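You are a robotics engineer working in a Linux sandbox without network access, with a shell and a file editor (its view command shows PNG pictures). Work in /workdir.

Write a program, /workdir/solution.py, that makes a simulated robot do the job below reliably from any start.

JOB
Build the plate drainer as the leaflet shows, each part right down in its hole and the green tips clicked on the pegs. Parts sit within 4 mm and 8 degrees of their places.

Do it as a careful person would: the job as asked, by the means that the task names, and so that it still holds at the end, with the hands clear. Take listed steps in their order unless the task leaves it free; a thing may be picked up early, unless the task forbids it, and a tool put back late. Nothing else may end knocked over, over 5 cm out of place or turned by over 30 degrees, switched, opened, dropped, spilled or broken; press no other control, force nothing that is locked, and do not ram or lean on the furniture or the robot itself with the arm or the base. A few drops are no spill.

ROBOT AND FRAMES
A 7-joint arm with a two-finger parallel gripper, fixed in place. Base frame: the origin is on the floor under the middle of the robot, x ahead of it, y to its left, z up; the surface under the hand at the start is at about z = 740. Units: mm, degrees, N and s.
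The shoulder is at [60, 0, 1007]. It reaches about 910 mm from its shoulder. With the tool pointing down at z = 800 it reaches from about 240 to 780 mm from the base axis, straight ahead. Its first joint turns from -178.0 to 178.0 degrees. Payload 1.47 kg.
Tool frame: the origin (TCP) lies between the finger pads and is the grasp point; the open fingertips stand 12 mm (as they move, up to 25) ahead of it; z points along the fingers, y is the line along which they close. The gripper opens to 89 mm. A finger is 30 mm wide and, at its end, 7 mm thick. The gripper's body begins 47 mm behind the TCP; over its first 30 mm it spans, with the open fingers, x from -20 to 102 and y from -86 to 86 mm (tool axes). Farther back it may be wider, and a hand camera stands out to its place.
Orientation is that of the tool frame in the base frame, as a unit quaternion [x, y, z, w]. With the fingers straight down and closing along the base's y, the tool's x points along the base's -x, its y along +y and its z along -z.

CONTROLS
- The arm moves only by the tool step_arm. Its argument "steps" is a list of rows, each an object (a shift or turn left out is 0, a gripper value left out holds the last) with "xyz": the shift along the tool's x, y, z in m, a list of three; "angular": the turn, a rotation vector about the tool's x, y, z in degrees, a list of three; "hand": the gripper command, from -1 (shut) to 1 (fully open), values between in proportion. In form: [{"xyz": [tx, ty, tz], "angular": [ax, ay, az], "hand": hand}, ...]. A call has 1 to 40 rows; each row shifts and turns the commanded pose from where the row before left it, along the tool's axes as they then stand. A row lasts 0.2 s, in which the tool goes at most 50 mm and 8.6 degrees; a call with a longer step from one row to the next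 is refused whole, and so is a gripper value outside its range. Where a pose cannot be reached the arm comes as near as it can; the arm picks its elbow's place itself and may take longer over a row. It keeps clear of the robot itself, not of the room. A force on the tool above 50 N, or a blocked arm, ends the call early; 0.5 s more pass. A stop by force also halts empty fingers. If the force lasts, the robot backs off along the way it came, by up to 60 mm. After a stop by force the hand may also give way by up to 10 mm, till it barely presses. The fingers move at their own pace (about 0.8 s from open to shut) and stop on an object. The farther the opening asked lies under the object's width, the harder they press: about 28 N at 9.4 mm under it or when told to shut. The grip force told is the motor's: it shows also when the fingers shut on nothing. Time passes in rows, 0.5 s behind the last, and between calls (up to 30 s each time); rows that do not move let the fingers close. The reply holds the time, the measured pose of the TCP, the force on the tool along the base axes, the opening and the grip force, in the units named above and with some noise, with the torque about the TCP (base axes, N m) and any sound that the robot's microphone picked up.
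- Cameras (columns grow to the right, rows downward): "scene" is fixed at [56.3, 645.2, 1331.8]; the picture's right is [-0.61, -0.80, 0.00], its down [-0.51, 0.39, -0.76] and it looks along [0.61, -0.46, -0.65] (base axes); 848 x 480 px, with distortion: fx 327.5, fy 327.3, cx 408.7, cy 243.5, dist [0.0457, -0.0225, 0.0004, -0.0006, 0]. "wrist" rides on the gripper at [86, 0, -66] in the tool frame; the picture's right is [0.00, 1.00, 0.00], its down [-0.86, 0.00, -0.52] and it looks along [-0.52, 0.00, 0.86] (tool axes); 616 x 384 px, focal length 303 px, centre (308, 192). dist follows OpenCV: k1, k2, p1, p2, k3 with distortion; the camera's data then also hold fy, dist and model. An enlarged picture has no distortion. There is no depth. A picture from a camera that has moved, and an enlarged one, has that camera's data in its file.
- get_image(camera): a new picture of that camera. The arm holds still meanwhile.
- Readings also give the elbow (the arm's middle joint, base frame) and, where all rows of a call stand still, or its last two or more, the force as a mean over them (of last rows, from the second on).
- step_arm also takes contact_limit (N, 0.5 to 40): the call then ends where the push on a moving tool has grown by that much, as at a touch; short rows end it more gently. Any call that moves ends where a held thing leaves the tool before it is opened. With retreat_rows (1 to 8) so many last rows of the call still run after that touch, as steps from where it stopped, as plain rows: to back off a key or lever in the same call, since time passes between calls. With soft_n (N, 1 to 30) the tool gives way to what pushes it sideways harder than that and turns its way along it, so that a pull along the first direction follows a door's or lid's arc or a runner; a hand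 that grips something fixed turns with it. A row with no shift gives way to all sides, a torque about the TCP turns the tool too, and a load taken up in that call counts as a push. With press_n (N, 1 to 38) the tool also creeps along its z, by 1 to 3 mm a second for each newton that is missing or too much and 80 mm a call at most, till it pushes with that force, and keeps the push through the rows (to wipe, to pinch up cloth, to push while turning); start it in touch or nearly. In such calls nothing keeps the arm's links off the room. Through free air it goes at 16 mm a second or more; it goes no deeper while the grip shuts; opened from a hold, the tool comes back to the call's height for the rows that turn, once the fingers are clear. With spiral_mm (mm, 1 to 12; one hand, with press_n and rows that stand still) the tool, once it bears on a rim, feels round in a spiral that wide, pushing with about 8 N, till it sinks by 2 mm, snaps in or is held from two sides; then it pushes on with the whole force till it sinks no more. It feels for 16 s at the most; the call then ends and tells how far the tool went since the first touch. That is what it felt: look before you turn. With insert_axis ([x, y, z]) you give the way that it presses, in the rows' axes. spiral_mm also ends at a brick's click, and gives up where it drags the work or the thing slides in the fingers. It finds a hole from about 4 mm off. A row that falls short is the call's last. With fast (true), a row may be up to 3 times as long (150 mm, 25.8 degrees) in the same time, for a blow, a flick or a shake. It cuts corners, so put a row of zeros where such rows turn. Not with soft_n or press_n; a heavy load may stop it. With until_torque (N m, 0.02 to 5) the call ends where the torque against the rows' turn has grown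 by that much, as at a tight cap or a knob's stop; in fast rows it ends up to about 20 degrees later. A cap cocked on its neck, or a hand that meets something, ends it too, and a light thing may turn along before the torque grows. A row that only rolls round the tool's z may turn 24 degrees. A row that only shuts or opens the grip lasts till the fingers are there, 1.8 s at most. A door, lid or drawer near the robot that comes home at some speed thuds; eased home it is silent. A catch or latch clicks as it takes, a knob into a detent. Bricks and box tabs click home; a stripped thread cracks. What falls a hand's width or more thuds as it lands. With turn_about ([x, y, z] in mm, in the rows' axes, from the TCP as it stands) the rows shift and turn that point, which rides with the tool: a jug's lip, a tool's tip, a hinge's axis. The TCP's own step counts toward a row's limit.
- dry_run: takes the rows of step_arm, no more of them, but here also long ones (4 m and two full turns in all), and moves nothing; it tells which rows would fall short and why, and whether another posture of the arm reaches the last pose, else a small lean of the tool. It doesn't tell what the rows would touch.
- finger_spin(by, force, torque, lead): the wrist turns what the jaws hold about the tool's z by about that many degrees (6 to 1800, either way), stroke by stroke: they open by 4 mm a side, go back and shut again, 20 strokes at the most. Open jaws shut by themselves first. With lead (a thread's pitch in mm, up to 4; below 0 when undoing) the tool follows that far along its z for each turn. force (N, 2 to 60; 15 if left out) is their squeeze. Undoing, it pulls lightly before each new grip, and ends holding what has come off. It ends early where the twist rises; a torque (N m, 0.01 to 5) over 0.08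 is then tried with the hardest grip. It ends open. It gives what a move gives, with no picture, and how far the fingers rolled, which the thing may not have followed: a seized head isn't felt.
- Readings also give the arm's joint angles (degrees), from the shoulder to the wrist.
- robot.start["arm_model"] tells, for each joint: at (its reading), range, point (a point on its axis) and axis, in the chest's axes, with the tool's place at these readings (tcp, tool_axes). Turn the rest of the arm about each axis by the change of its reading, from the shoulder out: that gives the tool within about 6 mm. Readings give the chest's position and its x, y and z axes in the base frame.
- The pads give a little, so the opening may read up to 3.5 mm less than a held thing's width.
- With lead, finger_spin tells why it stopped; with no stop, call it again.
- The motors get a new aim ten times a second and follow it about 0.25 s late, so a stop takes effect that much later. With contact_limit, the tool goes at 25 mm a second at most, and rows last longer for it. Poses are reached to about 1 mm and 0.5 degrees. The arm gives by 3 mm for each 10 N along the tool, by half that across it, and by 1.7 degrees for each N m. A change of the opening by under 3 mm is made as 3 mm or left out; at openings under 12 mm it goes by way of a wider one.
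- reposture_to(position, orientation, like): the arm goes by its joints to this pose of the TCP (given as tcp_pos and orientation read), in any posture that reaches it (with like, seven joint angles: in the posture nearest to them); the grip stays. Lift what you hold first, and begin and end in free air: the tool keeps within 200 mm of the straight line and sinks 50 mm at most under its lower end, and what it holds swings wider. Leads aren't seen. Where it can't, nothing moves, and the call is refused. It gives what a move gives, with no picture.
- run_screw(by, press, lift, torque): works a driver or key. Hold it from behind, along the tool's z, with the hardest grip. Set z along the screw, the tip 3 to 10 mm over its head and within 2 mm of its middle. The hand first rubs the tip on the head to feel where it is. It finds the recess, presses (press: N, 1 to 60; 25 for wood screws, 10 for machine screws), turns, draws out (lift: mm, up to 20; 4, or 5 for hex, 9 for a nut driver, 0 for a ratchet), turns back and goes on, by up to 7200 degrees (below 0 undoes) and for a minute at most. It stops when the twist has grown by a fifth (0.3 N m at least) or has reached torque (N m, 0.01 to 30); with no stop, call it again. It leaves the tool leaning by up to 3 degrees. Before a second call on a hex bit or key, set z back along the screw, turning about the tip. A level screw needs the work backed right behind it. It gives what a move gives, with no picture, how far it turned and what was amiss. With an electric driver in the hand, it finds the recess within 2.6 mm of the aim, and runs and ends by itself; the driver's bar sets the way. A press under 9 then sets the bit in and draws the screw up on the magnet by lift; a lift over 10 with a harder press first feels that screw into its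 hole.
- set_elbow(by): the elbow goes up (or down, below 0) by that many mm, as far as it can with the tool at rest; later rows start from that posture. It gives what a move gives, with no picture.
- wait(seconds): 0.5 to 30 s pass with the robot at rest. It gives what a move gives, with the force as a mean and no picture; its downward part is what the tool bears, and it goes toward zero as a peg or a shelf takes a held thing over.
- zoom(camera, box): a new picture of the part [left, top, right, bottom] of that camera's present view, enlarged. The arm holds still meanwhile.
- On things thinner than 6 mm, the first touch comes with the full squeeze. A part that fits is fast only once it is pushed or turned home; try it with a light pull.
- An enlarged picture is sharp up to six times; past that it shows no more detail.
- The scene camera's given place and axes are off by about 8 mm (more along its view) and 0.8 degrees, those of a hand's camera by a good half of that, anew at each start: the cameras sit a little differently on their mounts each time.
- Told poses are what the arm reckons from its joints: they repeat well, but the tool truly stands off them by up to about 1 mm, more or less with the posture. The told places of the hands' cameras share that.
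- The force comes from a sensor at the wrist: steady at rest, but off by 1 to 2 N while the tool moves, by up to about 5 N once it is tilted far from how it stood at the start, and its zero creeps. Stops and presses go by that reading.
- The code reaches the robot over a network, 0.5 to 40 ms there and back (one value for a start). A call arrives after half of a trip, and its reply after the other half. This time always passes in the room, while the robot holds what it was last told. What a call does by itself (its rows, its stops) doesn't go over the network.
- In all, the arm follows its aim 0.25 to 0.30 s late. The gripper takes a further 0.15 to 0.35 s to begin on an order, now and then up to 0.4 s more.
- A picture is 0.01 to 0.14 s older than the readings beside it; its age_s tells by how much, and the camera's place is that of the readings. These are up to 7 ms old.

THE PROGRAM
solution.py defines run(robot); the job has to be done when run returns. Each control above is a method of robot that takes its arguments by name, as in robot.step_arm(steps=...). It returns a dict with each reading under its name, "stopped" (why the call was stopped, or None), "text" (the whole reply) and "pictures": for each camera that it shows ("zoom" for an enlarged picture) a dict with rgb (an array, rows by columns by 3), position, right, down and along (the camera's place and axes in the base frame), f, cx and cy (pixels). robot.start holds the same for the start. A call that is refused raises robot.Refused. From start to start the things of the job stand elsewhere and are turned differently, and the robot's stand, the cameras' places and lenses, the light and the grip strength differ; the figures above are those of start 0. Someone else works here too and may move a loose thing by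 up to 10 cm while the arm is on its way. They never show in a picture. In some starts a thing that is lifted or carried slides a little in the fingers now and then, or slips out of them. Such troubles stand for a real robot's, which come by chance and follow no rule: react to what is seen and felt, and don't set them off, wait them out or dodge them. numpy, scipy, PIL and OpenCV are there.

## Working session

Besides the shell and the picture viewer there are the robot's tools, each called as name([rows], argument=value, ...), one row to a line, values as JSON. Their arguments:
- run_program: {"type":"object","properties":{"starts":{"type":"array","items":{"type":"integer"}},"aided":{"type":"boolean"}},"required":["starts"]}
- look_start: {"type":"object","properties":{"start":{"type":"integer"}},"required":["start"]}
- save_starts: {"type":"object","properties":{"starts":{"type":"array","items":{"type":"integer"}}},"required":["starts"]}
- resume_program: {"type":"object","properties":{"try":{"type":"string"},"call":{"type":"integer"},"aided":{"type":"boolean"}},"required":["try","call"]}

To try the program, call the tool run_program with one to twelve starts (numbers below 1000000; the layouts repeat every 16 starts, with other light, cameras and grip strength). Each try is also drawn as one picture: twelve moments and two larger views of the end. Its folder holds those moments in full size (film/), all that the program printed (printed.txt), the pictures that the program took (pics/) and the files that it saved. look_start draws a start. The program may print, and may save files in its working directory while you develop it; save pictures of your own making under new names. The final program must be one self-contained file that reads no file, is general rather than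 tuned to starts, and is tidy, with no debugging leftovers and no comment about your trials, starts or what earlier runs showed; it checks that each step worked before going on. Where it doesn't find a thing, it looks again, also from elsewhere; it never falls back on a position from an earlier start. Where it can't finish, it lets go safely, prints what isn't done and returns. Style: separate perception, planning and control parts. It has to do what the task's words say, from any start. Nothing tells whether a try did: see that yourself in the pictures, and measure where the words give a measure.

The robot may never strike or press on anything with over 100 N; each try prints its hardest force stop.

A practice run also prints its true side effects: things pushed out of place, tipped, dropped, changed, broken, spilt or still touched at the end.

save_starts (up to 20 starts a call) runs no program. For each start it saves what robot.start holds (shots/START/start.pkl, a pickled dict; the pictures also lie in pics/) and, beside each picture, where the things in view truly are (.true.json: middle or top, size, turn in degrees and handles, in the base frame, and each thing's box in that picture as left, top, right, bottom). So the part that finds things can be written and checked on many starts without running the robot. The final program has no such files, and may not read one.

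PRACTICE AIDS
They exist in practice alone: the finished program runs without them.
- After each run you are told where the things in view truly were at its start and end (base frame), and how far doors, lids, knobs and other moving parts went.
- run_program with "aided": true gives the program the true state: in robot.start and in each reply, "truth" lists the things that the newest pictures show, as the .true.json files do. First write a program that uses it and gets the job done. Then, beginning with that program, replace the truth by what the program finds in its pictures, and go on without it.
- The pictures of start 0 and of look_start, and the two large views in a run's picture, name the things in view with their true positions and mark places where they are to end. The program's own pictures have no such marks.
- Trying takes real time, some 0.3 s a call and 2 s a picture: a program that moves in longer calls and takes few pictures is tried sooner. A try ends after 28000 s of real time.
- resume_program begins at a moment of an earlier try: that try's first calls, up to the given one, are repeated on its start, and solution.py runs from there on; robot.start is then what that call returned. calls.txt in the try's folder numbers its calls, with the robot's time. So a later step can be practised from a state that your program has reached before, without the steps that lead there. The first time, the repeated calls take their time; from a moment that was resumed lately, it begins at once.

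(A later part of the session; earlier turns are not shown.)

```bash
cd /workdir && sed -n 331,602p src/30_perception.py
```

```text
        matches = [(view, match_edges(kind, view, pose, reach, floor)) for view in views]
        matches = [(origin(view.pose), *match) for view, match in matches if match]
        if not matches:
            return Fit(kind, pose, 0.0, 0)
        start = inverse(pose)
        for _ in range(3):
            away = inverse(frame) @ pose @ inverse(prior) @ frame
            matrix, pull = np.diag(stiffness), -stiffness * np.r_[origin(away), turn_of(away)]
            shares = []
            for eye, points, planes, weights, found, scale in matches:
                points = place(pose @ start, points)
                gaps = ((points - eye) * planes).sum(1)
                levers = np.radians(np.cross(points - origin(frame), planes))
                rows = np.hstack([planes @ frame[:3, :3], levers @ frame[:3, :3]])
                noise = 0.12 + 0.4 * scale
                trust = found * weights * 60 / kind.outline.weight.sum() / noise ** 2
                trust = trust / (1 + (gaps / max(noise, reach / 3)) ** 2)
                matrix += rows.T @ (rows * trust[:, None])
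                pull -= rows.T @ (gaps * trust)
                shares.append(((found * weights * np.exp(-(gaps / noise / 2.5) ** 2)).sum(), weights.sum()))
            step = np.linalg.solve(matrix, pull)
            pose = frame @ shift(step[:3]) @ turn(step[3:]) @ inverse(frame) @ pose
    met, seen = np.array(shares).T
    quality = met.sum() / seen.sum() * colour_support(kind, views, pose, floor)
    return Fit(kind, pose, quality, int((met > 0.1 * kind.outline.weight.sum()).sum()))


def home_in(rate, kind, poses, blur, freedom, frame=None, tries=160, shrink=0.75):
    """Random search round one or more rough poses, ever finer; freedom weighs the three shifts and turns."""
    random = np.random.default_rng(0)
    scales = np.array(freedom, float) * np.repeat([0.8, np.degrees(0.8 / kind.size)], 3)
    while blur > 0.9:
        centre = shift(place(poses, kind.middle))[..., None, :, :] if frame is None else frame
        steps = random.normal(size=(tries, 6)) * scales * blur
        steps[0] = 0
        trials = centre @ shift(steps[:, :3]) @ turn(steps[:, 3:]) @ inverse(centre) @ poses[..., None, :, :]
        best = rate(trials, blur).argmax(-1)
        poses = np.take_along_axis(trials, best[..., None, None, None], -3)[..., 0, :, :]
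        blur *= shrink
    return poses


def best_fit(kind, views, guesses, blur, spread, floor=None, frame=None, prior=None, reaches=(2.0, 1.2, 0.8)):
    """The fit from the most promising of many guesses."""
    rate = partial(agreement, kind, views, floor=floor)
    guess = guesses[rate(guesses, blur).argmax()]
    pose = home_in(rate, kind, guess, blur, np.minimum(1, np.array(spread) / (6, 6, 6, 8, 8, 8)), frame)
    return refine(kind, views, pose, spread, frame, guess if prior is None else prior, floor, reaches)


def wire_evidence(kind, view, poses):
    """For each sample of a hoop's centre line: how much of it shows as wire, and how much would be in sight.
    Edge on, any straight line would pass for a hoop, so such a view counts little."""
    _, pixels, normals, weights = view.expect(kind.wire, poses)
    found = view.sample(view.wires(kind.finish), pixels) * (normals[..., 0] - 1j * normals[..., 1]) ** 2
    facing = abs((unit(origin(view.pose) - place(poses, kind.middle)) * poses[..., :3, 1]).sum(-1))
    weights = weights * np.clip(facing / 0.4, 0.1, 1)[..., None]
    return weights * np.maximum(found.real, 0), weights


def wire_shares(kind, views, poses):
    """How much of a hoop's centre line shows as wire. Its weakest quarter counts extra, and what is
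    seldom seen counts less."""
    met, seen = np.sum([wire_evidence(kind, view, poses) for view in views], axis=0)
    seen += 0.15 * len(views) * kind.wire.weight
    quarters = [a.sum(-1) / b.sum(-1) for a, b in zip(np.array_split(met, 4, -1), np.array_split(seen, 4, -1))]
    return np.mean(quarters, axis=0) + np.min(quarters, axis=0) / 2


def fit_wires(kind, views, guesses, freedom=(1, 1, 1, 1, 1, 1)):
    """Fits a hoop's centre line from each guess, as shiny wire may show no clear edges; the best first."""
    poses = home_in(lambda trials, _: wire_shares(kind, views, trials), kind, guesses, 12.0, np.divide(freedom, 3),
                    tries=max(50, 400 // len(guesses)), shrink=0.85)
    shown = sum(wire_evidence(kind, view, poses)[0].sum(-1) > 0.15 * kind.wire.weight.sum() for view in views)
    fits = [Fit(kind, *values) for values in zip(poses, wire_shares(kind, views, poses), shown)]
    return sorted(fits, key=lambda fit: -fit.quality)


def in_colour(kind, views, points, slack):
    """Which points lie in the kind's colour, give or take slack mm, in most views that show them."""
    hits, seen = np.zeros(points.shape[:-1]), np.zeros(points.shape[:-1])
    for view in views:
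        size = 2 * int(slack * view.focal / np.median(length(points - origin(view.pose))) + 0.5) + 1
        pixels = view.project(points)
        shown = view.sample(view.clear(), pixels)
        hits += shown * (view.sample(cv2.dilate(view.colour(kind.colour), np.ones((size, size))), pixels) > 0.5)
        seen += shown
    return (hits >= min(2, len(views))) & (hits > 0.6 * seen)


def resting_poses(kind, views, spots, stance, yaws):
    """The ways the part may rest at the spots, as far as its colour allows."""
    if kind.colour and len(spots):
        spots = spots[in_colour(kind, views, spots + place(stance, kind.middle), 4.0)]
    poses = (shift(spots)[:, None] @ turn(Z, yaws) @ stance).reshape(-1, 4, 4)
    if kind.colour and len(poses):
        poses = poses[in_colour(kind, views, place(poses, kind.marks), 4.0).all(1)]
    return poses


class Block:
    """A block of space. Each cell tells whether the pictures speak for a kind of part there (above 0) or against."""
    STEP = 3.0

    def __init__(self, kind, views, low, high):
        marks = [np.arange(a, b, self.STEP) for a, b in zip(low, high)]
        points, votes = lattice(*marks), 0.0
        for view in views:
            share = abs(view.wires(kind.finish)) if kind.wire else view.colour(kind.colour)
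            votes = votes + view.sample((share - 0.4) * view.clear(), view.project(points)) / len(views)
        self.low, self.votes = low, votes.reshape([len(mark) for mark in marks]).astype(np.float32)
        self.votes[[0, -1]] = self.votes[:, [0, -1]] = self.votes[:, :, [0, 1, -1]] = -0.4
        self.widened = (self.votes + maximum_filter(self.votes, 3)) / 2

    def support(self, points):
        """The mean vote for each set of points."""
        cells = np.clip(((points - self.low) / self.STEP + 0.5).astype(np.int32), 0, np.array(self.votes.shape) - 1)
        return self.widened[cells[..., 0], cells[..., 1], cells[..., 2]].mean(-1)

    def shanks(self, count):
        """Frames on the best supported short straight lines; z runs along them."""
        smooth = gaussian_filter(self.votes, 0.8)
        peaks = np.argwhere((smooth == maximum_filter(smooth, 3)) & (self.votes > 0.05))
        seeds = self.low + self.STEP * peaks[np.argsort(-smooth[tuple(peaks.T)])[:5 * count]]
        heights = (np.arange(400) + 0.5) / 400
        ways = place(turn(Z, np.arange(400) * 137.5), X) * np.sqrt(1 - heights ** 2)[:, None] + np.outer(heights, Z)
        lines = self.support(seeds[:, None, None] + ways[:, None] * span(-24, 24, 6)[:, None])
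        best = np.argsort(-lines.max(1, initial=-1))[:count]
        return [shift(seeds[index]) @ turn(swing(Z, ways[lines[index].argmax()])) for index in best]


def askew_poses(kind, views, low, high):
    """The likeliest ways in which a part with a shank could lie anyhow within these bounds."""
    block, rolls = Block(kind, views, low, high), turn(Z, [0] if kind.round else np.arange(0, 360, 6))
    ways = (np.concatenate([rolls, rolls @ DOWN])[:, None] @ shift(-kind.shank)).reshape(-1, 4, 4)
    points = place(ways, kind.wire.point[::2] if kind.wire else np.outer(span(0, kind.height, 4), Z))
    found = []
    for shank in block.shanks(120):
        votes = block.support(place(shank, points))
        found += [(votes[index], shank @ ways[index]) for index in np.argsort(-votes)[:3]]
    return np.reshape([pose for _, pose in sorted(found, key=lambda pair: -pair[0])], (-1, 4, 4))


def discover(kind, views, guesses, blur, count, floor=None, askew=False):
    """Fits at the most promising places among many guesses, the best first. At each place, the
    different ways to lie or stand compete."""
    if not len(guesses):
        return []
    scores, middles, axes = agreement(kind, views, guesses, blur, floor), place(guesses, kind.middle), axis_z(guesses)
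    spread = (8, 8, 8, 10, 10, 10) if askew else (8, 8, 1.0, 2, 2, 15) if kind.round else (8, 8, 1.0, 4, 4, 8)
    fits = []
    while len(fits) < count and scores.max() > 0.1:
        near = length(middles - middles[scores.argmax()]) < max(14.0, 3 * blur)
        enough, rivals = 0.6 * scores.max(), []
        open_ = near.copy()
        while len(rivals) < 4 and (open_ & (scores > enough)).any():
            best = np.where(open_, scores, -1).argmax()
            rivals.append(best_fit(kind, views, guesses[best][None], blur, spread, floor))
            open_ &= angle_between(axes, axes[best]) > 50
        fits.append(max(rivals, key=lambda fit: fit.quality))
        scores[near] = 0
    return sorted(fits, key=lambda fit: -fit.quality)


def is_reversed(kind, views, pose):
    """Whether the pictures show a part's bore at the other end than this pose has it; the outline hardly tells."""
    bore, vote = kind.bore, 0.0
    for height, way in ((0.0, -1), (kind.height, 1)) if bore else ():
        for view in views:
            facing = way * unit(origin(view.pose) - place(pose, height * Z)) @ axis_z(pose)
            inner, outer = (view.sample(view.rgb, view.project(place(pose, circle(radius, height, 24)))).sum(-1)
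                            for radius in (bore.inner, bore.outer))
            hollow = np.clip((1 - np.median(inner / (outer + 3)) - bore.gloom) / 0.15, -1, 1)
            vote += max(0.0, facing - 0.15) * hollow * (1 if height == bore.end else -1)
    return vote < 0


def fit_at_rest(kind, views, pose):
    """Fits a part that stands or lies at about that pose."""
    frame, near = shift(place(pose, kind.middle)), span(-6, 6, 2)
    spread = (4, 4, 0.4, 0.7, 0.7, 0.01 if abs(axis_z(pose)[2]) > 0.9 and kind.round else 5)
    return best_fit(kind, views, variants(pose, frame, near, near), 1.5, spread)


def fit_in_holder(kind, views, pose):
    """Fits a part that stands in a holder at about that pose; a hoop has room to lean there."""
    frame, near = pose @ shift(HOLDER_HEIGHT / 2 * Z), span(-4, 4, 2)
    leans, spread = ([0], (4, 4, 0.4, 0.7, 0.7, 0.01)) if kind.round else (span(-12, 12, 1.5), (2, 2, 0.5, 4, 0.7, 1))
    return best_fit(kind, views, variants(pose, frame, near, near, about_x=leans), 1.5, spread,
                    origin(pose)[2] + HOLDER_HEIGHT, frame)


def fit_in_seat(kind, views, home, pivot, floor, rise):
    """Fits a part that may lean about the pivot, and stand proud of its home pose by up to rise."""
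    leans = span(-4, 4, 2)
    guesses = variants(home, pivot, z=span(0, rise, 2), about_x=leans, about_y=leans if kind.round else [0])
    spread = (0.7, 0.7, 0.2 + rise / 3, *((1.5, 1.5, 0.01) if kind.round else (3, 1, 0.2)))
    searched = best_fit(kind, views, guesses, 1.5, spread, floor, pivot, home)
    direct = refine(kind, views, home, spread, pivot, floor=floor, reaches=(4.0, 3.0, 2.0, 1.2, 0.8))
    return searched if searched.quality > direct.quality + 0.02 else direct


def fit_in_hand(kind, views, expected, pads, doubt, squeeze):
    """Fits a held part: where it is expected, its height doubted by so many mm, or else wherever it may have
    slid. The pads' frame has x along the rod held and y across the pads, which leave it no play about z.
    They narrow the part by a share of its width, the squeeze."""
    squashed = inverse(expected) @ pads @ np.diag([1, 1 - squeeze, 1 + squeeze / 4, 1]) @ inverse(pads) @ expected
    expected = expected @ squashed
    shifts = np.where(abs(pads[2, :3]) > 0.7, doubt, (2.0, 0.8, 2.0))
    turns = np.array([0.01 if kind.round else 4, 3, 0.4 if kind in HELD_UPRIGHT else 1.5])
    freedom = np.minimum(1, np.r_[shifts / 2, turns / 3])
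    rough = home_in(partial(agreement, kind, views), kind, expected, 2.5, freedom, pads)
    fit = max((refine(kind, views, pose, np.r_[shifts, turns], pads, expected) for pose in (expected, rough)),
              key=lambda fit: fit.quality)
    for doubtful, way, swung, blur in ((0.8, 3, 21, 2.5), (0.6, 4, 60, 4.0)):
        if fit.quality < doubtful:
            slides, swings = np.arange(-4, 5) * way, np.linspace(-swung, swung, 15 if swung < 30 else 21)
            guesses = variants(expected, pads, slides, [0], slides, [0] if kind.round else swings, swings)
            slid = best_fit(kind, views, guesses, blur, (4, 0.8, 4, *(turns * (1, 2, 1))), frame=pads)
            fit = slid if slid.quality > fit.quality + 0.1 else fit
    fit.pose = fit.pose @ inverse(squashed)
    return fit


def find_racked_hoops(views, guesses, floor):
    """Fits of the hoops in their rack. A clear one shows where the row runs; of the row's slots,
    those that look most like tall hoops hold these."""
    kinds, near = (TALL_HOOP, LOW_HOOP), (-3, 0, 3)
    count, rows = KIT[TALL_HOOP] + KIT[LOW_HOOP], []

    def run_totals(scores):
        return np.convolve(np.max(scores, 1), np.ones(count), "valid")

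    def promise(slots):
        return run_totals([[agreement(kind, views, variants(slot, slot, near, near, about_x=span(-9, 9, 3)), 2.0,
                                      floor).max() for kind in kinds] for slot in slots]).max()

    for anchor in discover(LOW_HOOP, views, guesses, 3.0, 3, floor):
        row = shift(origin(anchor.pose)) @ turn(Z, heading(anchor.pose[:3, 0]))
        rows.append(row @ shift(np.outer(np.arange(1 - count, count) * RACK_PITCH, Y)))
    if not rows:
        return []
    fits = [[fit_in_holder(kind, views, slot) for kind in kinds] for slot in max(rows, key=promise)]
    scores = np.array([[fit.quality * (fit.views >= 2) for fit in pair] for pair in fits])
    filled = run_totals(scores).argmax() + np.arange(count)
    tall_first = filled[np.argsort(scores[filled] @ (-1, 1))]
    if scores[filled].max(1).mean() < GOOD_FIT:
        return []
    return [fits[slot][rank >= KIT[TALL_HOOP]] for rank, slot in enumerate(tall_first)]


def find_board_again(views, board):
    """Fits the board, which may have been pushed a little or else a long way."""
    fits = []
    for way, angle, blur in ((12, 4, 2.0), (105, 16, 5.0)):
        moves = lattice(span(-way, way, blur), span(-way, way, blur), [0], span(-angle, angle, blur / 2))
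        guesses = board @ shift(moves[:, :3]) @ turn(Z, moves[:, 3])
        fits.append(best_fit(BOARD, views, guesses, blur, (6, 6, 0.1, 0.01, 0.01, 3)))
    return fits[1] if fits[1].quality > fits[0].quality + 0.1 else fits[0]


def find_mat(views, board):
    guesses = board @ shift(lattice(span(-64, 64, 8), span(-80, 80, 8), [-BOARD_THICKNESS]))
    return best_fit(MAT, views, guesses, 6.0, (10, 10, 0.1, 0.01, 0.01, 1), reaches=(8, 5, 3, 2))


def find_leaflet(views, board):
    places = lattice(span(130, 270, 14), span(-160, 160, 16), [-BOARD_THICKNESS - 5], span(-110, -70, 5))
    guesses = board @ shift(places[:, :3]) @ turn(Z, places[:, 3]) @ turn(X, LEAFLET_SLOPE)
    return best_fit(LEAFLET, views, guesses, 8.0, (12, 12, 1, 1, 1, 5), reaches=(8, 5, 3, 2))
```

```bash
cd /workdir && cat dev_tail.py mkdev.py; cat tmp/nohoop.py; cat ed.py; cat lg.sh lf.sh
```

```text
import pickle,time,traceback
from PIL import Image
np.set_printoptions(precision=2,suppress=True,linewidth=170)
DEV=dict(seat='survey',n=0,depth=0,B=None,trace=[],save=True)
class Rec:
    def __init__(s,robot): s.r=robot; s.start=robot.start; s.Refused=robot.Refused; s.n=0
    def __getattr__(s,n):
        def f(**k):
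            r=getattr(s.r,n)(**k); s.n+=1; DEV['call']=s.n
            if r.get('truth') is not None and r.get('pictures'):
                T=r['truth']; T=T.get('things',T) if isinstance(T,dict) else T; DEV['truths']=DEV.get('truths',[])[-2:]+[T]
            if 'tcp_pos' in r:
                extra=[l for l in r['text'].split('\n') if l.split(':')[0] not in('stops so far','t','tcp_pos','orientation','wrist_force','mean force','torque','width','gripper_force','joint angles','elbow','chest position','chest axes',"joints allow a turn about the tool's z of")]
                DEV['trace'].append((s.n,DEV['seat'],k,{a:b for a,b in r.items() if a not in('pictures','truth')}))
                if extra or r['stopped']: print('   #%d'%s.n,r['t'],extra,r['tcp_pos'],r['wrist_force'],r['width'])
            return r
        return f
def _draw(view,items):
    im=cv2.resize(view.rgb.astype(np.uint8),None,fx=2,fy=2,interpolation=cv2.INTER_CUBIC)
    for kind,pose,col in items:
        _,px,n,w=view.expect(kind.outline,pose)
        for p in px[w>0]: cv2.circle(im,(int(round(2*p[0]+.5)),int(round(2*p[1]+.5))),1,col,-1)
    return im
def _save(tag,views,items):
    DEV['n']+=1
    for i,v in enumerate(views):
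        Image.fromarray(_draw(v,items)).save('o%03d_%s_%s%d.jpg'%(DEV['n'],DEV['seat'].replace(' ',''),tag,i),quality=85)
    B=DEV['B']
    pickle.dump(dict(views=[(v.rgb.astype(np.uint8),v.told,v.focal,v.centre,v.opening) for v in views],items=[(k.name,p) for k,p,c in items],tool=B.arm.pose,error=B.camera.error,white=B.camera.white,board=B.room.board,prior=DEV.get('prior'),truths=DEV.get('truths')),open('o%03d_%s_%s.pkl'%(DEV['n'],DEV['seat'].replace(' ',''),tag),'wb'))
def _wrap(cls,name,before=None,after=None):
    f=getattr(cls,name)
    def g(s,*a,**k):
        st=before(s,*a,**k) if before else None
        try: r=f(s,*a,**k)
        except Trouble as e:
            print('   !',name,repr(e)); raise
        if after: after(s,r,st,*a,**k)
        return r
    setattr(cls,name,g)
NAMES={'cutlery pot':'pot','pot drain insert':'insert','peg tip':'tip','glass peg':'peg','tall plate hoop':'tall hoop','low saucer hoop':'low hoop'}
def _true(kind,pose):
    c=[x for T in DEV.get('truths',[])[-1:] for x in T if NAMES.get(x['name'])==kind.name]
    if not c: return ''
    m=place(pose,kind.middle); x=min(c,key=lambda x:length(x['centre']-m))
    return 'ERR %s tilt %d/%d'%((m-x['centre']).round().astype(int),angle_between(axis_z(pose),Z),x['tilt'])
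def _inb(p): return place(inverse(DEV['B'].room.board),p)
_refine=refine
def refine(kind,views,*a,**k):
    f=_refine(kind,views,*a,**k); DEV['last']=(f,views); return f
def _seat(s,seat): DEV['seat']=seat.name; print('==',seat.name,'t',s.arm.reply['t'],'#',DEV.get('call'))
_wrap(Builder,'fill',_seat)
def _surveyed(s,r,st):
    print('board',origin(s.room.board),round(heading(s.room.board[:3,0]),2),'cam',origin(s.camera.error),turn_of(s.camera.error),{k.name:s.missing(k) for k in KIT if s.missing(k)})
    print([(p.kind.name[:3],*_inb(p.middle).round().astype(int).tolist(),round(angle_between(axis_z(p.pose),Z))) for p in s.room.parts if not p.in_holder])
_wrap(Builder,'survey',None,_surveyed)
_wrap(Planner,'plan',lambda s,*a:time.process_time(),lambda s,r,st,*a:print('  plan %.1f lean %.0f twist %.0f grasp %d stop %s cpu %.1f'%(r.cost,angle_between(axis_z(r.tool),-Z),s.room.kinematics.twist(r.tool),s.part.kind.grasps.index(r.grasp),None if r.stopover is None else _inb(place(r.stopover,s.part.kind.middle)).round(),time.process_time()-st) if r.grasp else '  no plan'))
_confirm=Builder.confirm
def _conf(s,part):
    p0=part.pose
    try: return _confirm(s,part)
    finally:
        f,views=DEV['last']; DEV['prior']=p0; _save('pick',views,[(f.kind,f.pose,(255,0,0))])
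        print('  confirm q %.2f moved'%f.quality,place(f.pose,f.kind.middle)-place(p0,f.kind.middle),'tilt %.1f'%angle_between(axis_z(f.pose),Z))
Builder.confirm=_conf
def _inhand(s,r,st,views,*a):
    d=s.in_tool@inverse(st); DEV['hand']=r; DEV['prior']=s.arm.pose@st
    if r.quality<.7 or length(origin(s.in_tool)-origin(st))>8: _save('hand',views[:1],[(r.kind,r.pose,(255,0,0))])
    print('  inhand q %.2f foot'%r.quality,origin(s.in_tool)-origin(st),'rot',turn_of(d),'w',s.arm.opening)
_wrap(Builder,'look_in_hand',lambda s,*a:s.in_tool,_inhand)
def _mouth(s,r,st,seat,views):
    f=DEV['bearer']; DEV['mouth']=r; h=DEV['hand']
    print('  mouth q %.2f'%f.quality,origin(r)-origin(st),'tilt %.1f'%angle_between(axis_z(f.pose),Z))
    _save('seat',views,[(h.kind,h.pose,(255,0,0)),(f.kind,f.pose,(0,0,255))])
_wrap(Builder,'look_at_mouth',lambda s,seat,v:s.mouth_of(seat),_mouth)
_wrap(Builder,'fit_bearer',lambda s,*a:DEV.update(quiet=1),lambda s,r,*a:DEV.update(bearer=r,quiet=0))
def _pressed(s,r,st,force,*a,**k):
    B=DEV['B']
    if force>1.6 and B.held and 'mouth' in DEV:
        feet=lambda T:place(inverse(DEV['mouth'])@T@B.in_tool,B.held.kind.feet)
        f0,f1=feet(st[0]),feet(s.pose); ref=np.abs(B.held.kind.feet)*np.sign(f0)*(1,0,0)
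        print('  press %g #%d from'%(force,DEV['call']),(f0-ref).round(1).tolist(),'to',(f1-ref).round(1).tolist(),'F',s.reply['wrist_force'],'dt %.1f'%(s.reply['t']-st[1]))
_wrap(Arm,'press',lambda s,*a,**k:(s.pose,s.reply['t']),_pressed)
_wrap(Builder,'relocate',lambda s,p:print('  relocate',p.kind.name,_inb(p.middle).round()),lambda s,r,st,p:print('  ->',s.room.parts[-1].kind.name,_inb(s.room.parts[-1].middle).round(),round(angle_between(axis_z(s.room.parts[-1].pose),Z)),'missing',s.missing(p.kind),_true(s.room.parts[-1].kind,s.room.parts[-1].pose)))
_wrap(Builder,'take',None,lambda s,r,st,*a:r or print('  take: no room'))
_wrap(Builder,'try_travel',None,lambda s,r,st,g:r or print('  NOWAY',_inb(origin(g)).round())); _wrap(Builder,'track_board',lambda s,v:s.room.board,lambda s,r,st,v:r and print('  BOARD moved',origin(inverse(st)@s.room.board),turn_of(inverse(st)@s.room.board)[2])); _wrap(Builder,'check_hold'); _wrap(Arm,'reposture',lambda s,*a:s.reply['joint angles'],lambda s,r,st,*a:print('  reposture',st[:3],'->',s.reply['joint angles'][:3]))
_wrap(Builder,'follow_route',None,lambda s,r,st,g:r or print('  SHORT',origin(inverse(g)@s.arm.pose).round(),turn_of(inverse(g)@s.arm.pose).round(),s.arm.reply['joint angles']))
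_wrap(Builder,'click_with_fingertips',None,lambda s,r,st,*a:print('  fingertips',r))
_fis=fit_in_seat
def fit_in_seat(kind,views,home,*a):
    f=_fis(kind,views,home,*a)
    if DEV.get('quiet'): return f
    DEV['prior']=home; a[-1] and _save('check',views,[(kind,f.pose,(255,0,0))])
    print('  check q %.2f off'%f.quality,place(inverse(home)@f.pose,kind.middle)-kind.middle,'tilt %.1f'%angle_between(axis_z(f.pose),Z)); return f
_wrap(Builder,'hunt',lambda s,k,n:print('  hunt',k.name,_inb(n).round()))
def _fl(fits): return [(round(float(f.quality),2),*_inb(place(f.pose,f.kind.middle)).round().astype(int).tolist(),round(angle_between(axis_z(f.pose),Z)),'' if DEV['B'].is_new(f,0) else 'X') for f in fits[:3]]
_wrap(Builder,'look_from_round',None,lambda s,r,*a,**k:DEV.update(views=r))
_fw=fit_wires
def fit_wires(kind,views,*a,**k):
    f=_fw(kind,views,*a,**k); DEV['last']=(f[0],views); return f
def _askew(s,r,st,kind,views,centre,radius):
    out=[]
    for f in r:
        if all(length(place(f.pose,kind.middle)-place(o.pose,kind.middle))>15 for o in out): out.append(f)
    print('    strays',len(views),_fl(out)); DEV['prior']=(centre,radius,[(p.kind.name,p.pose) for p in s.room.parts],kind.name)
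    _save('hunt',views,[(f.kind,f.pose,(255,0,0)) for f in [f for f in r if s.is_new(f,0.45)][:1]])
_wrap(Builder,'spot_strays',None,_askew)
def _insp(s,r,st,p,*a):
    DEV['prior']=(st,0,[(q.kind.name,q.pose) for q in s.room.parts if q is not p],p.kind.name)
    print('  inspect %.2f'%r,_inb(p.middle).round(),axis_z(inverse(s.room.board)@p.pose),_true(p.kind,p.pose)); _save('inspect',DEV['views'],[(p.kind,p.pose,(255,0,0))])
_wrap(Builder,'inspect',lambda s,p,*a:p.pose,_insp)
_init=Builder.__init__
def _binit(s,robot): _init(s,robot); DEV['B']=s
Builder.__init__=_binit
_run=run
def _dump(s,seat):
    R=s.room
    pickle.dump(dict(board=R.board,level=R.table_level,parts=[(p.kind.name,p.pose,p.seat and p.seat.name) for p in R.parts],supports=[(x.pose,x.low,x.high) for x in R.supports],fixtures=[(x.pose,x.low,x.high) for x in R.fixtures],error=s.camera.error,white=s.camera.white,call=DEV.get('call'),start={k:v for k,v in s.start.items() if k!='pictures'}),open('state_%s.pkl'%seat.name.replace(' ',''),'wb'))
_wrap(Builder,'fill',_dump)
def run(robot):
    t=time.process_time()
    import sys,io
    out=sys.stdout; sys.stdout=buf=io.StringIO()
    try: _run(Rec(robot))
    except Exception: print(traceback.format_exc()[-1500:])
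    sys.stdout=out; open('log.txt','w').write(buf.getvalue())
    L=buf.getvalue().split('\n'); print(*[l[:130] for l in L if not l.startswith(('  ','==','board','[','DROP'))][-4:],DEV['seat'],{w:sum(w in l for l in L) for w in('relocate','SHORT','no room','fingertips','press 4 ','press 7 ','check q','snap','DROP','FAILED','left the','NOWAY','BOARD') if any(w in l for l in L)})
    print('cpu %.0f'%(time.process_time()-t),'calls',DEV.get('call'))
    pickle.dump(DEV['trace'],open('trace.pkl','wb'))
"""mkdev.py [resume=run:seat[:lost]] [drops=all|hoop,peg..] [seed=N] [upto=seatname] [extra=file] -> solution.py for practice"""
import sys,base64,os,pickle
o=dict(a.split('=') for a in sys.argv[1:])
os.system('./build.sh dev_tail.py')
s='\nOPT=%r\n'%o
if 'resume' in o:
    run,seat,*lost=o['resume'].split(':')
    b=open(f'runs/{run}/state_{seat}.pkl','rb').read(); print('call',pickle.loads(b)['call'])
    s+='import base64\nST=pickle.loads(base64.b64decode(%r))\n'%base64.b64encode(b)+'''
_init2=Builder.__init__
def _rinit(s,robot):
    st=dict(ST['start']); st.update(robot.set_elbow(by=0.1) if 'tcp_pos' not in robot.start else robot.start); st['pictures']=robot.get_image(camera='wrist')['pictures']; st['arm_model']=ST['start']['arm_model']; robot.start=st
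    _init2(s,robot); R=s.room; KN={k.name:k for k in KIT}
    R.board,R.table_level=ST['board'],ST['level']; R.parts=[Part(KN[n],p) for n,p,_ in ST['parts']]
    R.supports=[Slab(*x) for x in ST['supports']]; R.fixtures=[Slab(*x) for x in ST['fixtures']]
    old=[f for f in R.fixtures if abs(f.high[0]-57)<.1]
    if old:
        R.fixtures=[f for f in R.fixtures if f not in old]; ps=np.array([f.pose for f in old]); R.supports.append(Slab(shift((*origin(ps).mean(0)[:2],R.table_level+10))@turn(Z,heading(ps[:,:3,0].mean(0))),(*-RACK_HALF,0),(*RACK_HALF,16)))
    s.camera.error,s.camera.white=ST['error'],ST['white']
    for p,(n,_,name) in zip(R.parts,ST['parts']):
        if name: p.seat=[x for x in s.to_do if x.name==name][0]; p.seat.part=p
    s.survey=lambda:None
    lost=OPT['resume'].split(':')[2:]
    if lost:
        def survey():
            DEV['seat']='lost'; kind=[x for x in s.to_do if x.part is None][0].kind
            p=min([p for p in R.parts if p.kind is kind and p.seat is None],key=lambda p:length((p.middle-origin(s.arm.pose))[:2]) if lost[0]=='near' else length(p.middle-origin(R.board)))
            p.pose=shift((origin(s.arm.pose)-p.middle)*(1,1,0))@p.pose; s.relocate(p)
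        s.survey=survey
Builder.__init__=_rinit
'''
s+='''
_fill=Builder.fill
def _fill2(s,seat):
    if DEV.get('done') or seat.part or seat.kind in DEV.setdefault('skip',[]) or (seat.host and not seat.host.part): return
    if OPT.get('keep'):
        try: _fill(s,seat)
        except Trouble as e:
            print('FAILED',seat.name,e); DEV['skip'].append(seat.kind); DEV['done']=len(DEV['skip'])>=int(OPT['keep']); s.withdraw()
    else: _fill(s,seat)
    if seat.name.replace(' ','')==OPT.get('upto'): DEV['done']=True
Builder.fill=_fill2
'''
if 'drops' in o:
    s+='''
_way=Room.way_out; _follow=Arm.follow; _legs=Room.route
def _way2(s,*a):
    rng=DEV.setdefault('rng',np.random.default_rng(int(OPT.get('seed',0))+int(abs(s.board[0,3])*1000))); name=DEV['seat']
    if name not in DEV.setdefault('dropped',[]) and (OPT['drops']=='all' or any(name.replace(' ','').startswith(k) for k in OPT['drops'].split(','))):
        DEV['dropped'].append(name)
        if rng.random()<float(OPT.get('p',1)): DEV['arm']='early' if rng.random()<float(OPT.get('early',.65)) else 'any'
    return _way(s,*a)
def _legs2(s,*a):
    legs=_legs(s,*a)
    how=DEV.pop('arm',None) if legs else None
    if how: DEV['left']=int(DEV['rng'].integers(0,min(sum(map(len,legs)),5 if how=='early' else 99)))
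    return legs
def _follow2(s,poses,**k):
    if 'left' not in DEV: return _follow(s,poses,**k)
    n=DEV.pop('left')
    if n>=len(poses): DEV['left']=n-len(poses); return _follow(s,poses,**k)
    step=s.step; B=DEV['B']
    def st(rows,**k):
        rows[max(0,n-2)]['hand']=min(1,2*(B.grasp.width+8)/WIDEST-1); return step(rows,**k)
    s.step=st; _follow(s,poses[:n+1],**k); del s.step
    s.step([{}]*3); print('DROP',DEV['seat'],_inb(origin(s.pose)).round()); s.grip(0.0); return False
Room.way_out=_way2; Room.route=_legs2; Arm.follow=_follow2
'''
if 'extra' in o: s+=open(o['extra']).read()
open('solution.py','a').write(s)
DEV['skip']=[TALL_HOOP,LOW_HOOP]
def sub(path,a,b,count=1):
    path='/workdir/'+path; s=open(path).read(); assert a in s,(path,a); open(path,'w').write(s.replace(a,b,count))
def between(path,a,b,new):
    path='/workdir/'+path; s=open(path).read(); i=s.index(a); j=s.index(b,i+1) if b else len(s); open(path,'w').write(s[:i]+new+s[j:])
G,K,V,P,C,J,B,D='src/10_geometry.py','src/20_kit.py','src/30_perception.py','src/40_planning.py','src/50_control.py','src/60_job.py','src/70_build.py','dev_tail.py'
#!/bin/bash
# lg.sh run from to  : compact log
sed -n "/== $2/,/== ${3:-zzz}/p" runs/$1/log.txt | grep -v "^   ! \(check_hold\|follow_route\|travel\|fill\)\|^  File\|^    [a-z~^]*[(.:~^]\|^  relocate" | sed 's/np.float64//g; s/  */ /g; s/the commanded pose is now the measured one//' | cut -c1-${W:-210}
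#!/bin/bash
# lf.sh run : only the seats with incidents
python3 - "$@" <<'P'
import sys,re
t=open(f'runs/{sys.argv[1]}/log.txt').read()
for b in t.split('\n== ')[1:]:
    name=b.split(' t ')[0].replace(' ','')
    if (len(sys.argv)>2 and name in sys.argv[2:]) or (len(sys.argv)==2 and re.search('DROP|relocate|FAILED|left the|BOARD',b)):
        L=[l for l in b.split('\n') if not re.match(r'   ! (check_hold|follow_route|travel|fill)|  reposture|  relocate|  hunt',l) and 'snap' not in l and 'thud' not in l]
        if len(sys.argv)==2: L=[l for l in L if not re.match(r'  (press|check q|inhand|mouth|confirm|inspect|plan)|    flat',l)]
        L=[re.sub(' +',' ',l.replace(", ''",'').replace('the commanded pose','').replace('the force on the tool changed by as much as was asked','contact'))[:int(__import__('os').environ.get('W',130))] for l in L]
        n=int(__import__('os').environ.get('N',14)); print('==','\n'.join(L[:n])+('\n ...(%d) '%len(L)+L[-1] if len(L)>n else ''))
P
```

```bash
cd /workdir && grep -n "fingertips" runs/027*/log.txt runs/026*/log.txt | head -20; for r in runs/027*; do echo $r; grep -h "^DROP\|^  -> \|BOARD\|FAILED\|left the" $r/log.txt | cut -c1-120; done
```

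```text
runs/027_start0/log.txt:75:  fingertips True
runs/027_start6/log.txt:94:  fingertips True
runs/027_start0
DROP peg 1 [ 14. -33. 146.]
  -> peg [ -7. -41.   5.] 90 missing 0 ERR [0 0 0] tilt 90/90
DROP peg 4 [ -41. -363.  120.]
  -> peg [ -27. -309.  -20.] 90 missing 0 ERR [1 1 0] tilt 89/90
  -> tip [-196. -308.  -25.] 1 missing 0 ERR [0 0 0] tilt 0/0
DROP tip 2 [-181. -284.   36.]
  -> tip [-205. -279.  -26.] 90 missing 0 ERR [0 1 0] tilt 89/90
DROP tip 3 [ -79. -282.   65.]
  -> tip [-105. -325.  -15.] 1 missing 0 ERR [1 1 0] tilt 0/0
DROP pot [ 245. -374.  153.]
  -> pot [ 307. -364.   -6.] 91 missing 0 ERR [1 0 1] tilt 91/90
DROP insert [ -24. -152.  217.]
  -> insert [  -9. -195.   35.] 1 missing 0 ERR [1 0 2] tilt 0/0
runs/027_start11
DROP peg 1 [ -55. -226.  148.]
  -> peg [ -55. -226.   32.] 0 missing 0 ERR [ 0  1 -2] tilt 0/0
DROP peg 2 [ 37. -41. 131.]
  -> peg [ 29. -54.  10.] 89 missing 0 ERR [ 1 -1  2] tilt 89/90
DROP peg 3 [ -94. -312.  117.]
  -> peg [ -32. -329.  -19.] 90 missing 0 ERR [ 2  0 -1] tilt 89/90
DROP peg 4 [  23. -110.  136.]
  -> peg [ 132. -385.  -21.] 90 missing 0 ERR [ 1  1 -2] tilt 90/90
  -> peg [ 131. -388.  -20.] 91 missing 0 ERR [ 3 -2 -2] tilt 90/90
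  -> peg [ 132. -385.  -21.] 90 missing 0 ERR [ 1  0 -2] tilt 90/90
  -> peg [ 132. -385.  -20.] 91 missing 0 ERR [ 0  0 -2] tilt 90/90
  -> peg [ 133. -385.  -20.] 90 missing 0 ERR [ 2  1 -2] tilt 90/90
  -> peg [ 131. -385.  -20.] 91 missing 0 ERR [ 0 -1 -2] tilt 90/90
  -> peg [ 132. -385.  -21.] 90 missing 0 ERR [ 1  0 -2] tilt 89/90
  -> peg [ 131. -386.  -19.] 88 missing 0 ERR [ 1 -1 -1] tilt 88/90
DROP tip 1 [ 27.  48. 132.]
  -> tip [ -7. -17.  13.] 1 missing 0 ERR [ 1  1 -1] tilt 0/0
DROP tip 2 [ -3. -97. 113.]
  -> tip [ 68. 119.  97.] 0 missing 1 ERR [ 0 -1  0] tilt 0/1
FAILED tip 4 no tip could be found
runs/027_start13
DROP peg 3 [ -39. -299.  119.]
  -> peg [ -13. -231.  -21.] 90 missing 0 ERR [-1  0  1] tilt 90/90
DROP tip 1 [-104.  -93.   88.]
  -> tip [-135. -155.  -15.] 1 missing 0 ERR [-1  0  1] tilt 1/0
DROP tip 2 [-107. -255.   65.]
  -> tip [-128. -296.  -15.] 1 missing 0 ERR [-1  0  1] tilt 0/0
DROP tip 4 [-151. -179.   55.]
  -> tip [-180. -219.  -16.] 89 missing 0 ERR [0 0 1] tilt 89/90
runs/027_start6
DROP peg 1 [ 30.  11. 148.]
  -> peg [33. 50.  7.] 90 missing 0 ERR [0 0 2] tilt 90/90
DROP peg 2 [ -50. -251.  119.]
DROP peg 4 [ -20. -315.  121.]
  -> peg [   0. -285.  -19.] 90 missing 0 ERR [-1  3  2] tilt 89/90
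DROP tip 1 [-62. -63.  78.]
  -> tip [ -90. -104.   11.] 1 missing 0 ERR [0 1 0] tilt 0/0
DROP tip 2 [-21. -83. 110.]
  -> tip [ 66. 121.  97.] 1 missing 1 ERR [-2  0  1] tilt 1/0
DROP tip 3 [ -18. -171.  107.]
  -> tip [ 66. 121.  97.] 1 missing 2 ERR [-2  0  1] tilt 1/0
FAILED tip 3 no tip could be found
```

```bash
cd /workdir && sed -n 62,78p runs/027_start0/log.txt | cut -c1-220; echo; sed -n 1,22p runs/027_start0/log.txt | cut -c1-200; echo; sed -n 82,96p runs/027_start6/log.txt | cut -c1-220; echo; grep -h "press \(7\|14\|17\|20\) " runs/026_start33/log.txt | head -12 | cut -c1-200
```

```text
  check q 0.97 off [-0.95  1.03 -0.08] tilt 1.1
  check q 0.97 off [-1.16  1.37 -0.43] tilt 1.5
== tip 1 t 294.0 # 168
  plan 2.4 lean 30 twist 16 grasp 19 stop None cpu 1.6
  confirm q 0.58 moved [-1.63  0.18  0.05] tilt 0.2
  inhand q 0.95 foot [ 0.44  0.76 -1.67] rot [-0.13 -0.54  0.08] w 16.4
  mouth q 0.97 [ 3.95 -6.13 -0.7 ] tilt 0.4
  press 7 #184 from [[0.2, 0.2, 2.2]] to [[1.6, 0.8, -13.5]] F [0.1, 0.0, 6.8] dt 2.2
  press 14 #185 from [[1.6, 0.8, -13.5]] to [[2.4, 1.6, -13.7]] F [0.1, 0.1, 13.8] dt 1.8
  press 17 #186 from [[2.4, 1.6, -13.7]] to [[2.9, 1.2, -13.7]] F [0.1, -0.1, 17.1] dt 1.8
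  press 20 #187 from [[2.9, 1.2, -13.7]] to [[3.8, 1.6, -13.7]] F [0.2, 0.0, 19.6] dt 1.8
  check q 0.86 off [-0.82  1.    0.18] tilt 0.6
  check q 0.94 off [-0.85  2.27  1.11] tilt 1.1
  fingertips True
== tip 2 t 351.7 # 200
  plan 2.2 lean 16 twist 30 grasp 9 stop None cpu 1.6
  confirm q 0.73 moved [-0.92 -0.26  0.02] tilt 0.6

  reposture [130.5, 21.4, -121.8] -> [21.7, -9.4, -0.7]
board [500.69 145.42 775.87] -0.01 cam [-3.65  1.89 11.  ] [-0.47 -0.13 -0.19] {}
[('ins', 65, -375, 34, 0), ('pot', 226, -372, -6, 92), ('tip', -204, -425, -27, 90), ('tip', -198, -212, -25, 0), ('tip', -132, -371, -15, 1), ('tip', -196, -308, -25, 1)]
== peg 1 t 57.0 # 25
  plan 0.0 lean 0 twist -104 grasp 0 stop None cpu 0.4
  confirm q 0.94 moved [-0.16  0.89 -0.02] tilt 0.4
DROP peg 1 [ 14. -33. 146.]
   ! check_hold Lost('the peg was lost')
   ! follow_route Lost('the peg was lost')
   ! try_travel Lost('the peg was lost')
  relocate peg [ 14. -33.  92.]
  hunt peg [ 14. -33.  92.]
    strays 3 [(0.6, -7, -40, 4, 90, ''), (0.44, -15, -66, 4, 90, '')]
  inspect 0.88 [ -7. -41.   5.] [ 0.29  0.96 -0.  ] ERR [0 0 0] tilt 90/90
  -> peg [ -7. -41.   5.] 90 missing 0 ERR [0 0 0] tilt 90/90
  plan 3.3 lean 30 twist 64 grasp 7 stop None cpu 1.8
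  confirm q 0.92 moved [0.13 0.42 0.15] tilt 89.9
  inhand q 0.90 foot [-1.74 -0.39  4.62] rot [ 0.08 -1.83 -0.14] w 9.6
  inhand q 0.88 foot [ 0.47  0.16 -2.24] rot [-0.07  0.22  0.12] w 9.6
  mouth q 0.88 [-0.59  0.31  0.44] tilt 0.0
  press 4 #68 from [[-0.5, 0.4, 2.6]] to [[-0.0, 0.5, -10.8]] F [0.0, 0.0, 0.1] dt 2.2
  press 8 #69 from [[-0.0, 0.5, -10.8]] to [[1.0, 1.4, -19.2]] F [-0.7, -0.8, 8.2] dt 2.3

  inspect 0.97 [ -90. -104.   11.] [-0.01 -0.01  1.  ] ERR [0 1 0] tilt 0/0
  -> tip [ -90. -104.   11.] 1 missing 0 ERR [0 1 0] tilt 0/0
  plan 0.0 lean 1 twist -93 grasp 0 stop None cpu 0.3
  confirm q 0.98 moved [ 1.13 -0.05  0.15] tilt 0.3
  inhand q 0.99 foot [0.5  0.23 0.72] rot [-0.69 -0.49 -0.  ] w 16.8
  mouth q 0.92 [ 3.47 -2.09  0.02] tilt 0.5
  press 7 #219 from [[0.4, -0.6, 2.8]] to [[1.5, 0.3, -12.4]] F [-0.2, -0.3, 6.5] dt 2.2
  press 14 #220 from [[1.5, 0.3, -12.4]] to [[2.8, 1.1, -12.7]] F [-0.1, -0.3, 13.8] dt 1.7
  press 17 #221 from [[2.8, 1.1, -12.7]] to [[4.6, 2.1, -13.2]] F [0.1, -0.2, 17.5] dt 1.7
  press 20 #222 from [[4.6, 2.1, -13.2]] to [[4.2, 2.0, -13.6]] F [0.1, 0.1, 19.4] dt 1.8
  check q 0.89 off [-1.5   0.73  0.1 ] tilt 0.5
  check q 0.94 off [-2.1   1.59  2.07] tilt 1.1
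  fingertips True
== tip 2 t 389.3 # 232
  plan 0.0 lean 0 twist -6 grasp 0 stop None cpu 0.3

  press 7 #122 from [[-0.4, -0.6, 2.2]] to [[1.2, 0.7, -6.3]] F [-0.3, 0.1, 5.9] dt 2.2
  press 14 #123 from [[1.2, 0.7, -6.3]] to [[3.4, 1.1, -8.7]] F [0.3, 0.0, 13.9] dt 2.2
  press 17 #124 from [[3.4, 1.1, -8.7]] to [[4.3, 1.1, -13.0]] F [0.2, 0.0, 17.6] dt 1.9
  press 7 #141 from [[-0.8, -0.1, 2.3]] to [[1.0, 0.4, -6.8]] F [0.0, -0.2, 6.7] dt 2.2
  press 14 #143 from [[1.0, 0.4, -6.8]] to [[2.9, 1.4, -13.0]] F [-0.3, 0.0, 15.3] dt 4.3
  press 7 #161 from [[0.1, 0.0, 2.6]] to [[1.2, 0.4, -6.2]] F [-0.2, 0.0, 5.8] dt 2.2
  press 14 #163 from [[1.2, 0.4, -6.2]] to [[3.6, 1.3, -12.6]] F [-0.2, -0.2, 15.3] dt 4.3
  press 7 #180 from [[0.1, 0.3, 3.0]] to [[0.4, 0.0, -6.1]] F [-0.1, -0.1, 5.0] dt 2.2
  press 14 #182 from [[0.4, 0.0, -6.1]] to [[3.2, 0.1, -12.3]] F [-0.4, -0.1, 14.7] dt 4.3
```

```bash
cd /workdir && N=60 W=170 ./lf.sh 027_start11 peg4 | head -70
```

```text
== peg 4 t 465.9 # 229
 plan 0.0 lean 1 twist 86 grasp 0 stop None cpu 0.4
 confirm q 0.94 moved [ 0.23 -0.77 -0.03] tilt 0.6
DROP peg 4 [ 23. -110. 136.]
 SHORT [ -2. -46. 1.] [-0. -0. -0.] [21.2, 27.4, 15.0, 90.8, -8.0, 62.9, -82.0]
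 inhand q 0.78 foot [2.11 0.54 0.02] rot [-0.15 2.2 -0. ] w 9.6
 mouth q 0.87 [ 1.21 -1.84 0.06] tilt 0.0
 press 4 #250 from [[-0.1, -0.5, 4.8]] to [[0.4, -0.4, 4.8]] F [-0.5, 0.3, 4.1] dt 2.2
 inhand q 0.82 foot [-0.11 -0.69 -0.03] rot [ 0.29 -0.22 -0.01] w 9.6
 mouth q 0.78 [-0.11 -0.64 0.41] tilt 0.0
 press 4 #258 from [[-0.1, 0.1, 1.8]] to [[0.6, -0.3, -0.1]] F [-0.1, 0.3, 3.8] dt 2.2
 press 4 #263 from [[-0.3, 0.6, 2.0]] to [[0.9, -0.2, -0.2]] F [-0.4, 0.2, 3.9] dt 2.2
 inhand q 0.81 foot [-0.7 0.01 -0.3 ] rot [-0.05 2.09 0. ] w 9.6
 mouth q 0.82 [-0.42 -0.95 -0.17] tilt 0.0
 press 4 #271 from [[1.1, -0.4, 2.7]] to [[0.3, -0.5, 1.1]] F [-0.3, 0.8, 3.3] dt 2.2
 press 4 #276 from [[0.1, 1.3, 2.4]] to [[0.9, 1.4, -0.2]] F [-0.5, -0.4, 3.4] dt 2.2
 press 4 #281 from [[-1.0, -0.7, 1.7]] to [[-0.0, -1.0, 0.2]] F [-0.4, -0.3, 2.9] dt 2.1
 inhand q 0.81 foot [-0.12 -0.49 -0.03] rot [ 0.38 -1.15 -0.03] w 9.6
 mouth q 0.81 [-0.94 -1.33 0.23] tilt 0.0
 press 4 #289 from [[1.2, 0.4, 2.0]] to [[2.0, 0.1, -0.6]] F [-0.5, 0.6, 2.7] dt 2.2
 press 4 #294 from [[-0.6, 1.5, 2.1]] to [[0.4, 1.1, 0.1]] F [-0.6, -0.1, 3.1] dt 2.1
 press 4 #300 from [[-0.3, -1.4, 2.6]] to [[0.7, -1.4, -0.0]] F [0.1, 0.4, 3.6] dt 4.3
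 inhand q 0.80 foot [ 0.49 -0.6 -0.17] rot [ 0.43 0.73 -0.02] w 9.6
 mouth q 0.80 [-0.34 -0.93 0.27] tilt 0.0
 press 4 #308 from [[-0.5, 0.3, 2.8]] to [[0.0, 0.1, 0.2]] F [-0.9, 0.2, 3.7] dt 2.2
 press 4 #313 from [[0.4, -1.9, 3.0]] to [[1.8, -2.5, -0.2]] F [-0.8, 0.4, 3.7] dt 2.2
 press 4 #318 from [[0.4, 1.6, 3.1]] to [[1.6, 1.4, 0.0]] F [-0.6, -0.2, 3.8] dt 2.2
 inhand q 0.86 foot [12.34 0.46 -3.94] rot [-0.19 7.57 0.07] w 9.6
 #324 576.2 ["stopped in row 1: contact; now lies on the row's line, as far along as the tool got"] [735.6, 190.8, 882.1] [-0.6, 0.8, -0.8] 9.6
 press 2.5 #326 from [[-12.4, -213.9, -6.2]] to [[-12.5, -214.3, -6.3]] F [-0.2, 0.4, 1.7] dt 3.1
 strays 3 [(0.7, 131, -385, -19, 89), (0.56, 133, -367, -19, 91), (0.53, 127, -405, -16, 84)]
 inspect 0.92 [ 132. -385. -21.] [ 0.11 0.99 -0. ] ERR [ 1 1 -2] tilt 90/90
 -> peg [ 132. -385. -21.] 90 missing 0 ERR [ 1 1 -2] tilt 90/90
 no plan
 strays 3 [(0.73, 132, -386, -20, 89), (0.59, 131, -402, -21, 89), (0.21, 122, -265, 70, 95, 'X')]
 inspect 0.68 [ 131. -385. -19.] [-0.1 -0.99 -0.04] ERR [1 0 0] tilt 92/90
 inspect 0.88 [ 131. -388. -20.] [ 0.11 0.99 -0.01] ERR [ 3 -2 -2] tilt 90/90
 -> peg [ 131. -388. -20.] 91 missing 0 ERR [ 3 -2 -2] tilt 90/90
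 no plan
 strays 3 [(0.76, 130, -386, -19, 90), (0.54, 128, -411, -19, 89), (0.49, 133, -349, -17, 87)]
 inspect 0.88 [ 132. -385. -21.] [ 0.11 0.99 -0. ] ERR [ 1 0 -2] tilt 90/90
 -> peg [ 132. -385. -21.] 90 missing 0 ERR [ 1 0 -2] tilt 90/90
 no plan
 strays 3 [(0.75, 132, -386, -20, 90), (0.59, 134, -359, -19, 91), (0.41, 130, -405, -13, 70)]
 inspect 0.87 [ 132. -385. -20.] [-0.1 -0.99 -0.02] ERR [ 0 0 -2] tilt 90/90
 -> peg [ 132. -385. -20.] 91 missing 0 ERR [ 0 0 -2] tilt 90/90
 no plan
 strays 3 [(0.67, 130, -385, -17, 90), (0.58, 132, -370, -17, 90), (0.52, 134, -348, -17, 90)]
 inspect 0.90 [ 133. -385. -20.] [ 0.11 0.99 -0.01] ERR [ 2 1 -2] tilt 90/90
 -> peg [ 133. -385. -20.] 90 missing 0 ERR [ 2 1 -2] tilt 90/90
 no plan
 strays 3 [(0.67, 132, -386, -20, 90), (0.53, 130, -405, -21, 90), (0.51, 134, -362, -20, 91)]
 inspect 0.73 [ 131. -385. -20.] [ 0.11 0.99 -0.02] ERR [ 0 -1 -2] tilt 90/90
 -> peg [ 131. -385. -20.] 91 missing 0 ERR [ 0 -1 -2] tilt 90/90
 no plan
 strays 3 [(0.71, 130, -387, -18, 89), (0.54, 134, -359, -19, 89), (0.33, 127, -371, 10, 75)]
 inspect 0.88 [ 132. -385. -21.] [-0.11 -0.99 0.01] ERR [ 1 0 -2] tilt 89/90
 -> peg [ 132. -385. -21.] 90 missing 0 ERR [ 1 0 -2] tilt 89/90
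 no plan
 strays 3 [(0.68, 131, -386, -17, 90), (0.39, 136, -344, -18, 88), (0.21, 122, -280, 60, 96, 'X')]
 ...(71)  check q 0.93 off [3. 0.04 1.6 ] tilt 2.2
```

```bash
cd /workdir && ls runs/027_start11 | grep peg4 | head -30; python3 - <<'P'
from PIL import Image
import glob
fs=sorted(glob.glob('/workdir/runs/027_start11/o*_peg4_seat*.jpg'))[:4]
ims=[Image.open(f).resize((770,480)) for f in fs]
W=Image.new('RGB',(1540,960))
for i,im in enumerate(ims): W.paste(im,((i%2)*770,(i//2)*480))
W.save('/workdir/tmp/v.png')
P
```

```text
o021_peg4_pick.pkl
o021_peg4_pick0.jpg
o022_peg4_seat.pkl
o022_peg4_seat0.jpg
o022_peg4_seat1.jpg
o023_peg4_seat.pkl
o023_peg4_seat0.jpg
o023_peg4_seat1.jpg
o024_peg4_seat.pkl
o024_peg4_seat0.jpg
o024_peg4_seat1.jpg
o025_peg4_seat.pkl
o025_peg4_seat0.jpg
o025_peg4_seat1.jpg
o026_peg4_seat.pkl
o026_peg4_seat0.jpg
o026_peg4_seat1.jpg
o027_peg4_hand.pkl
o027_peg4_hand0.jpg
o028_peg4_hunt.pkl
o028_peg4_hunt0.jpg
o028_peg4_hunt1.jpg
o028_peg4_hunt2.jpg
o029_peg4_inspect.pkl
o029_peg4_inspect0.jpg
o029_peg4_inspect1.jpg
o030_peg4_hunt.pkl
o030_peg4_hunt0.jpg
o030_peg4_hunt1.jpg
o030_peg4_hunt2.jpg
```

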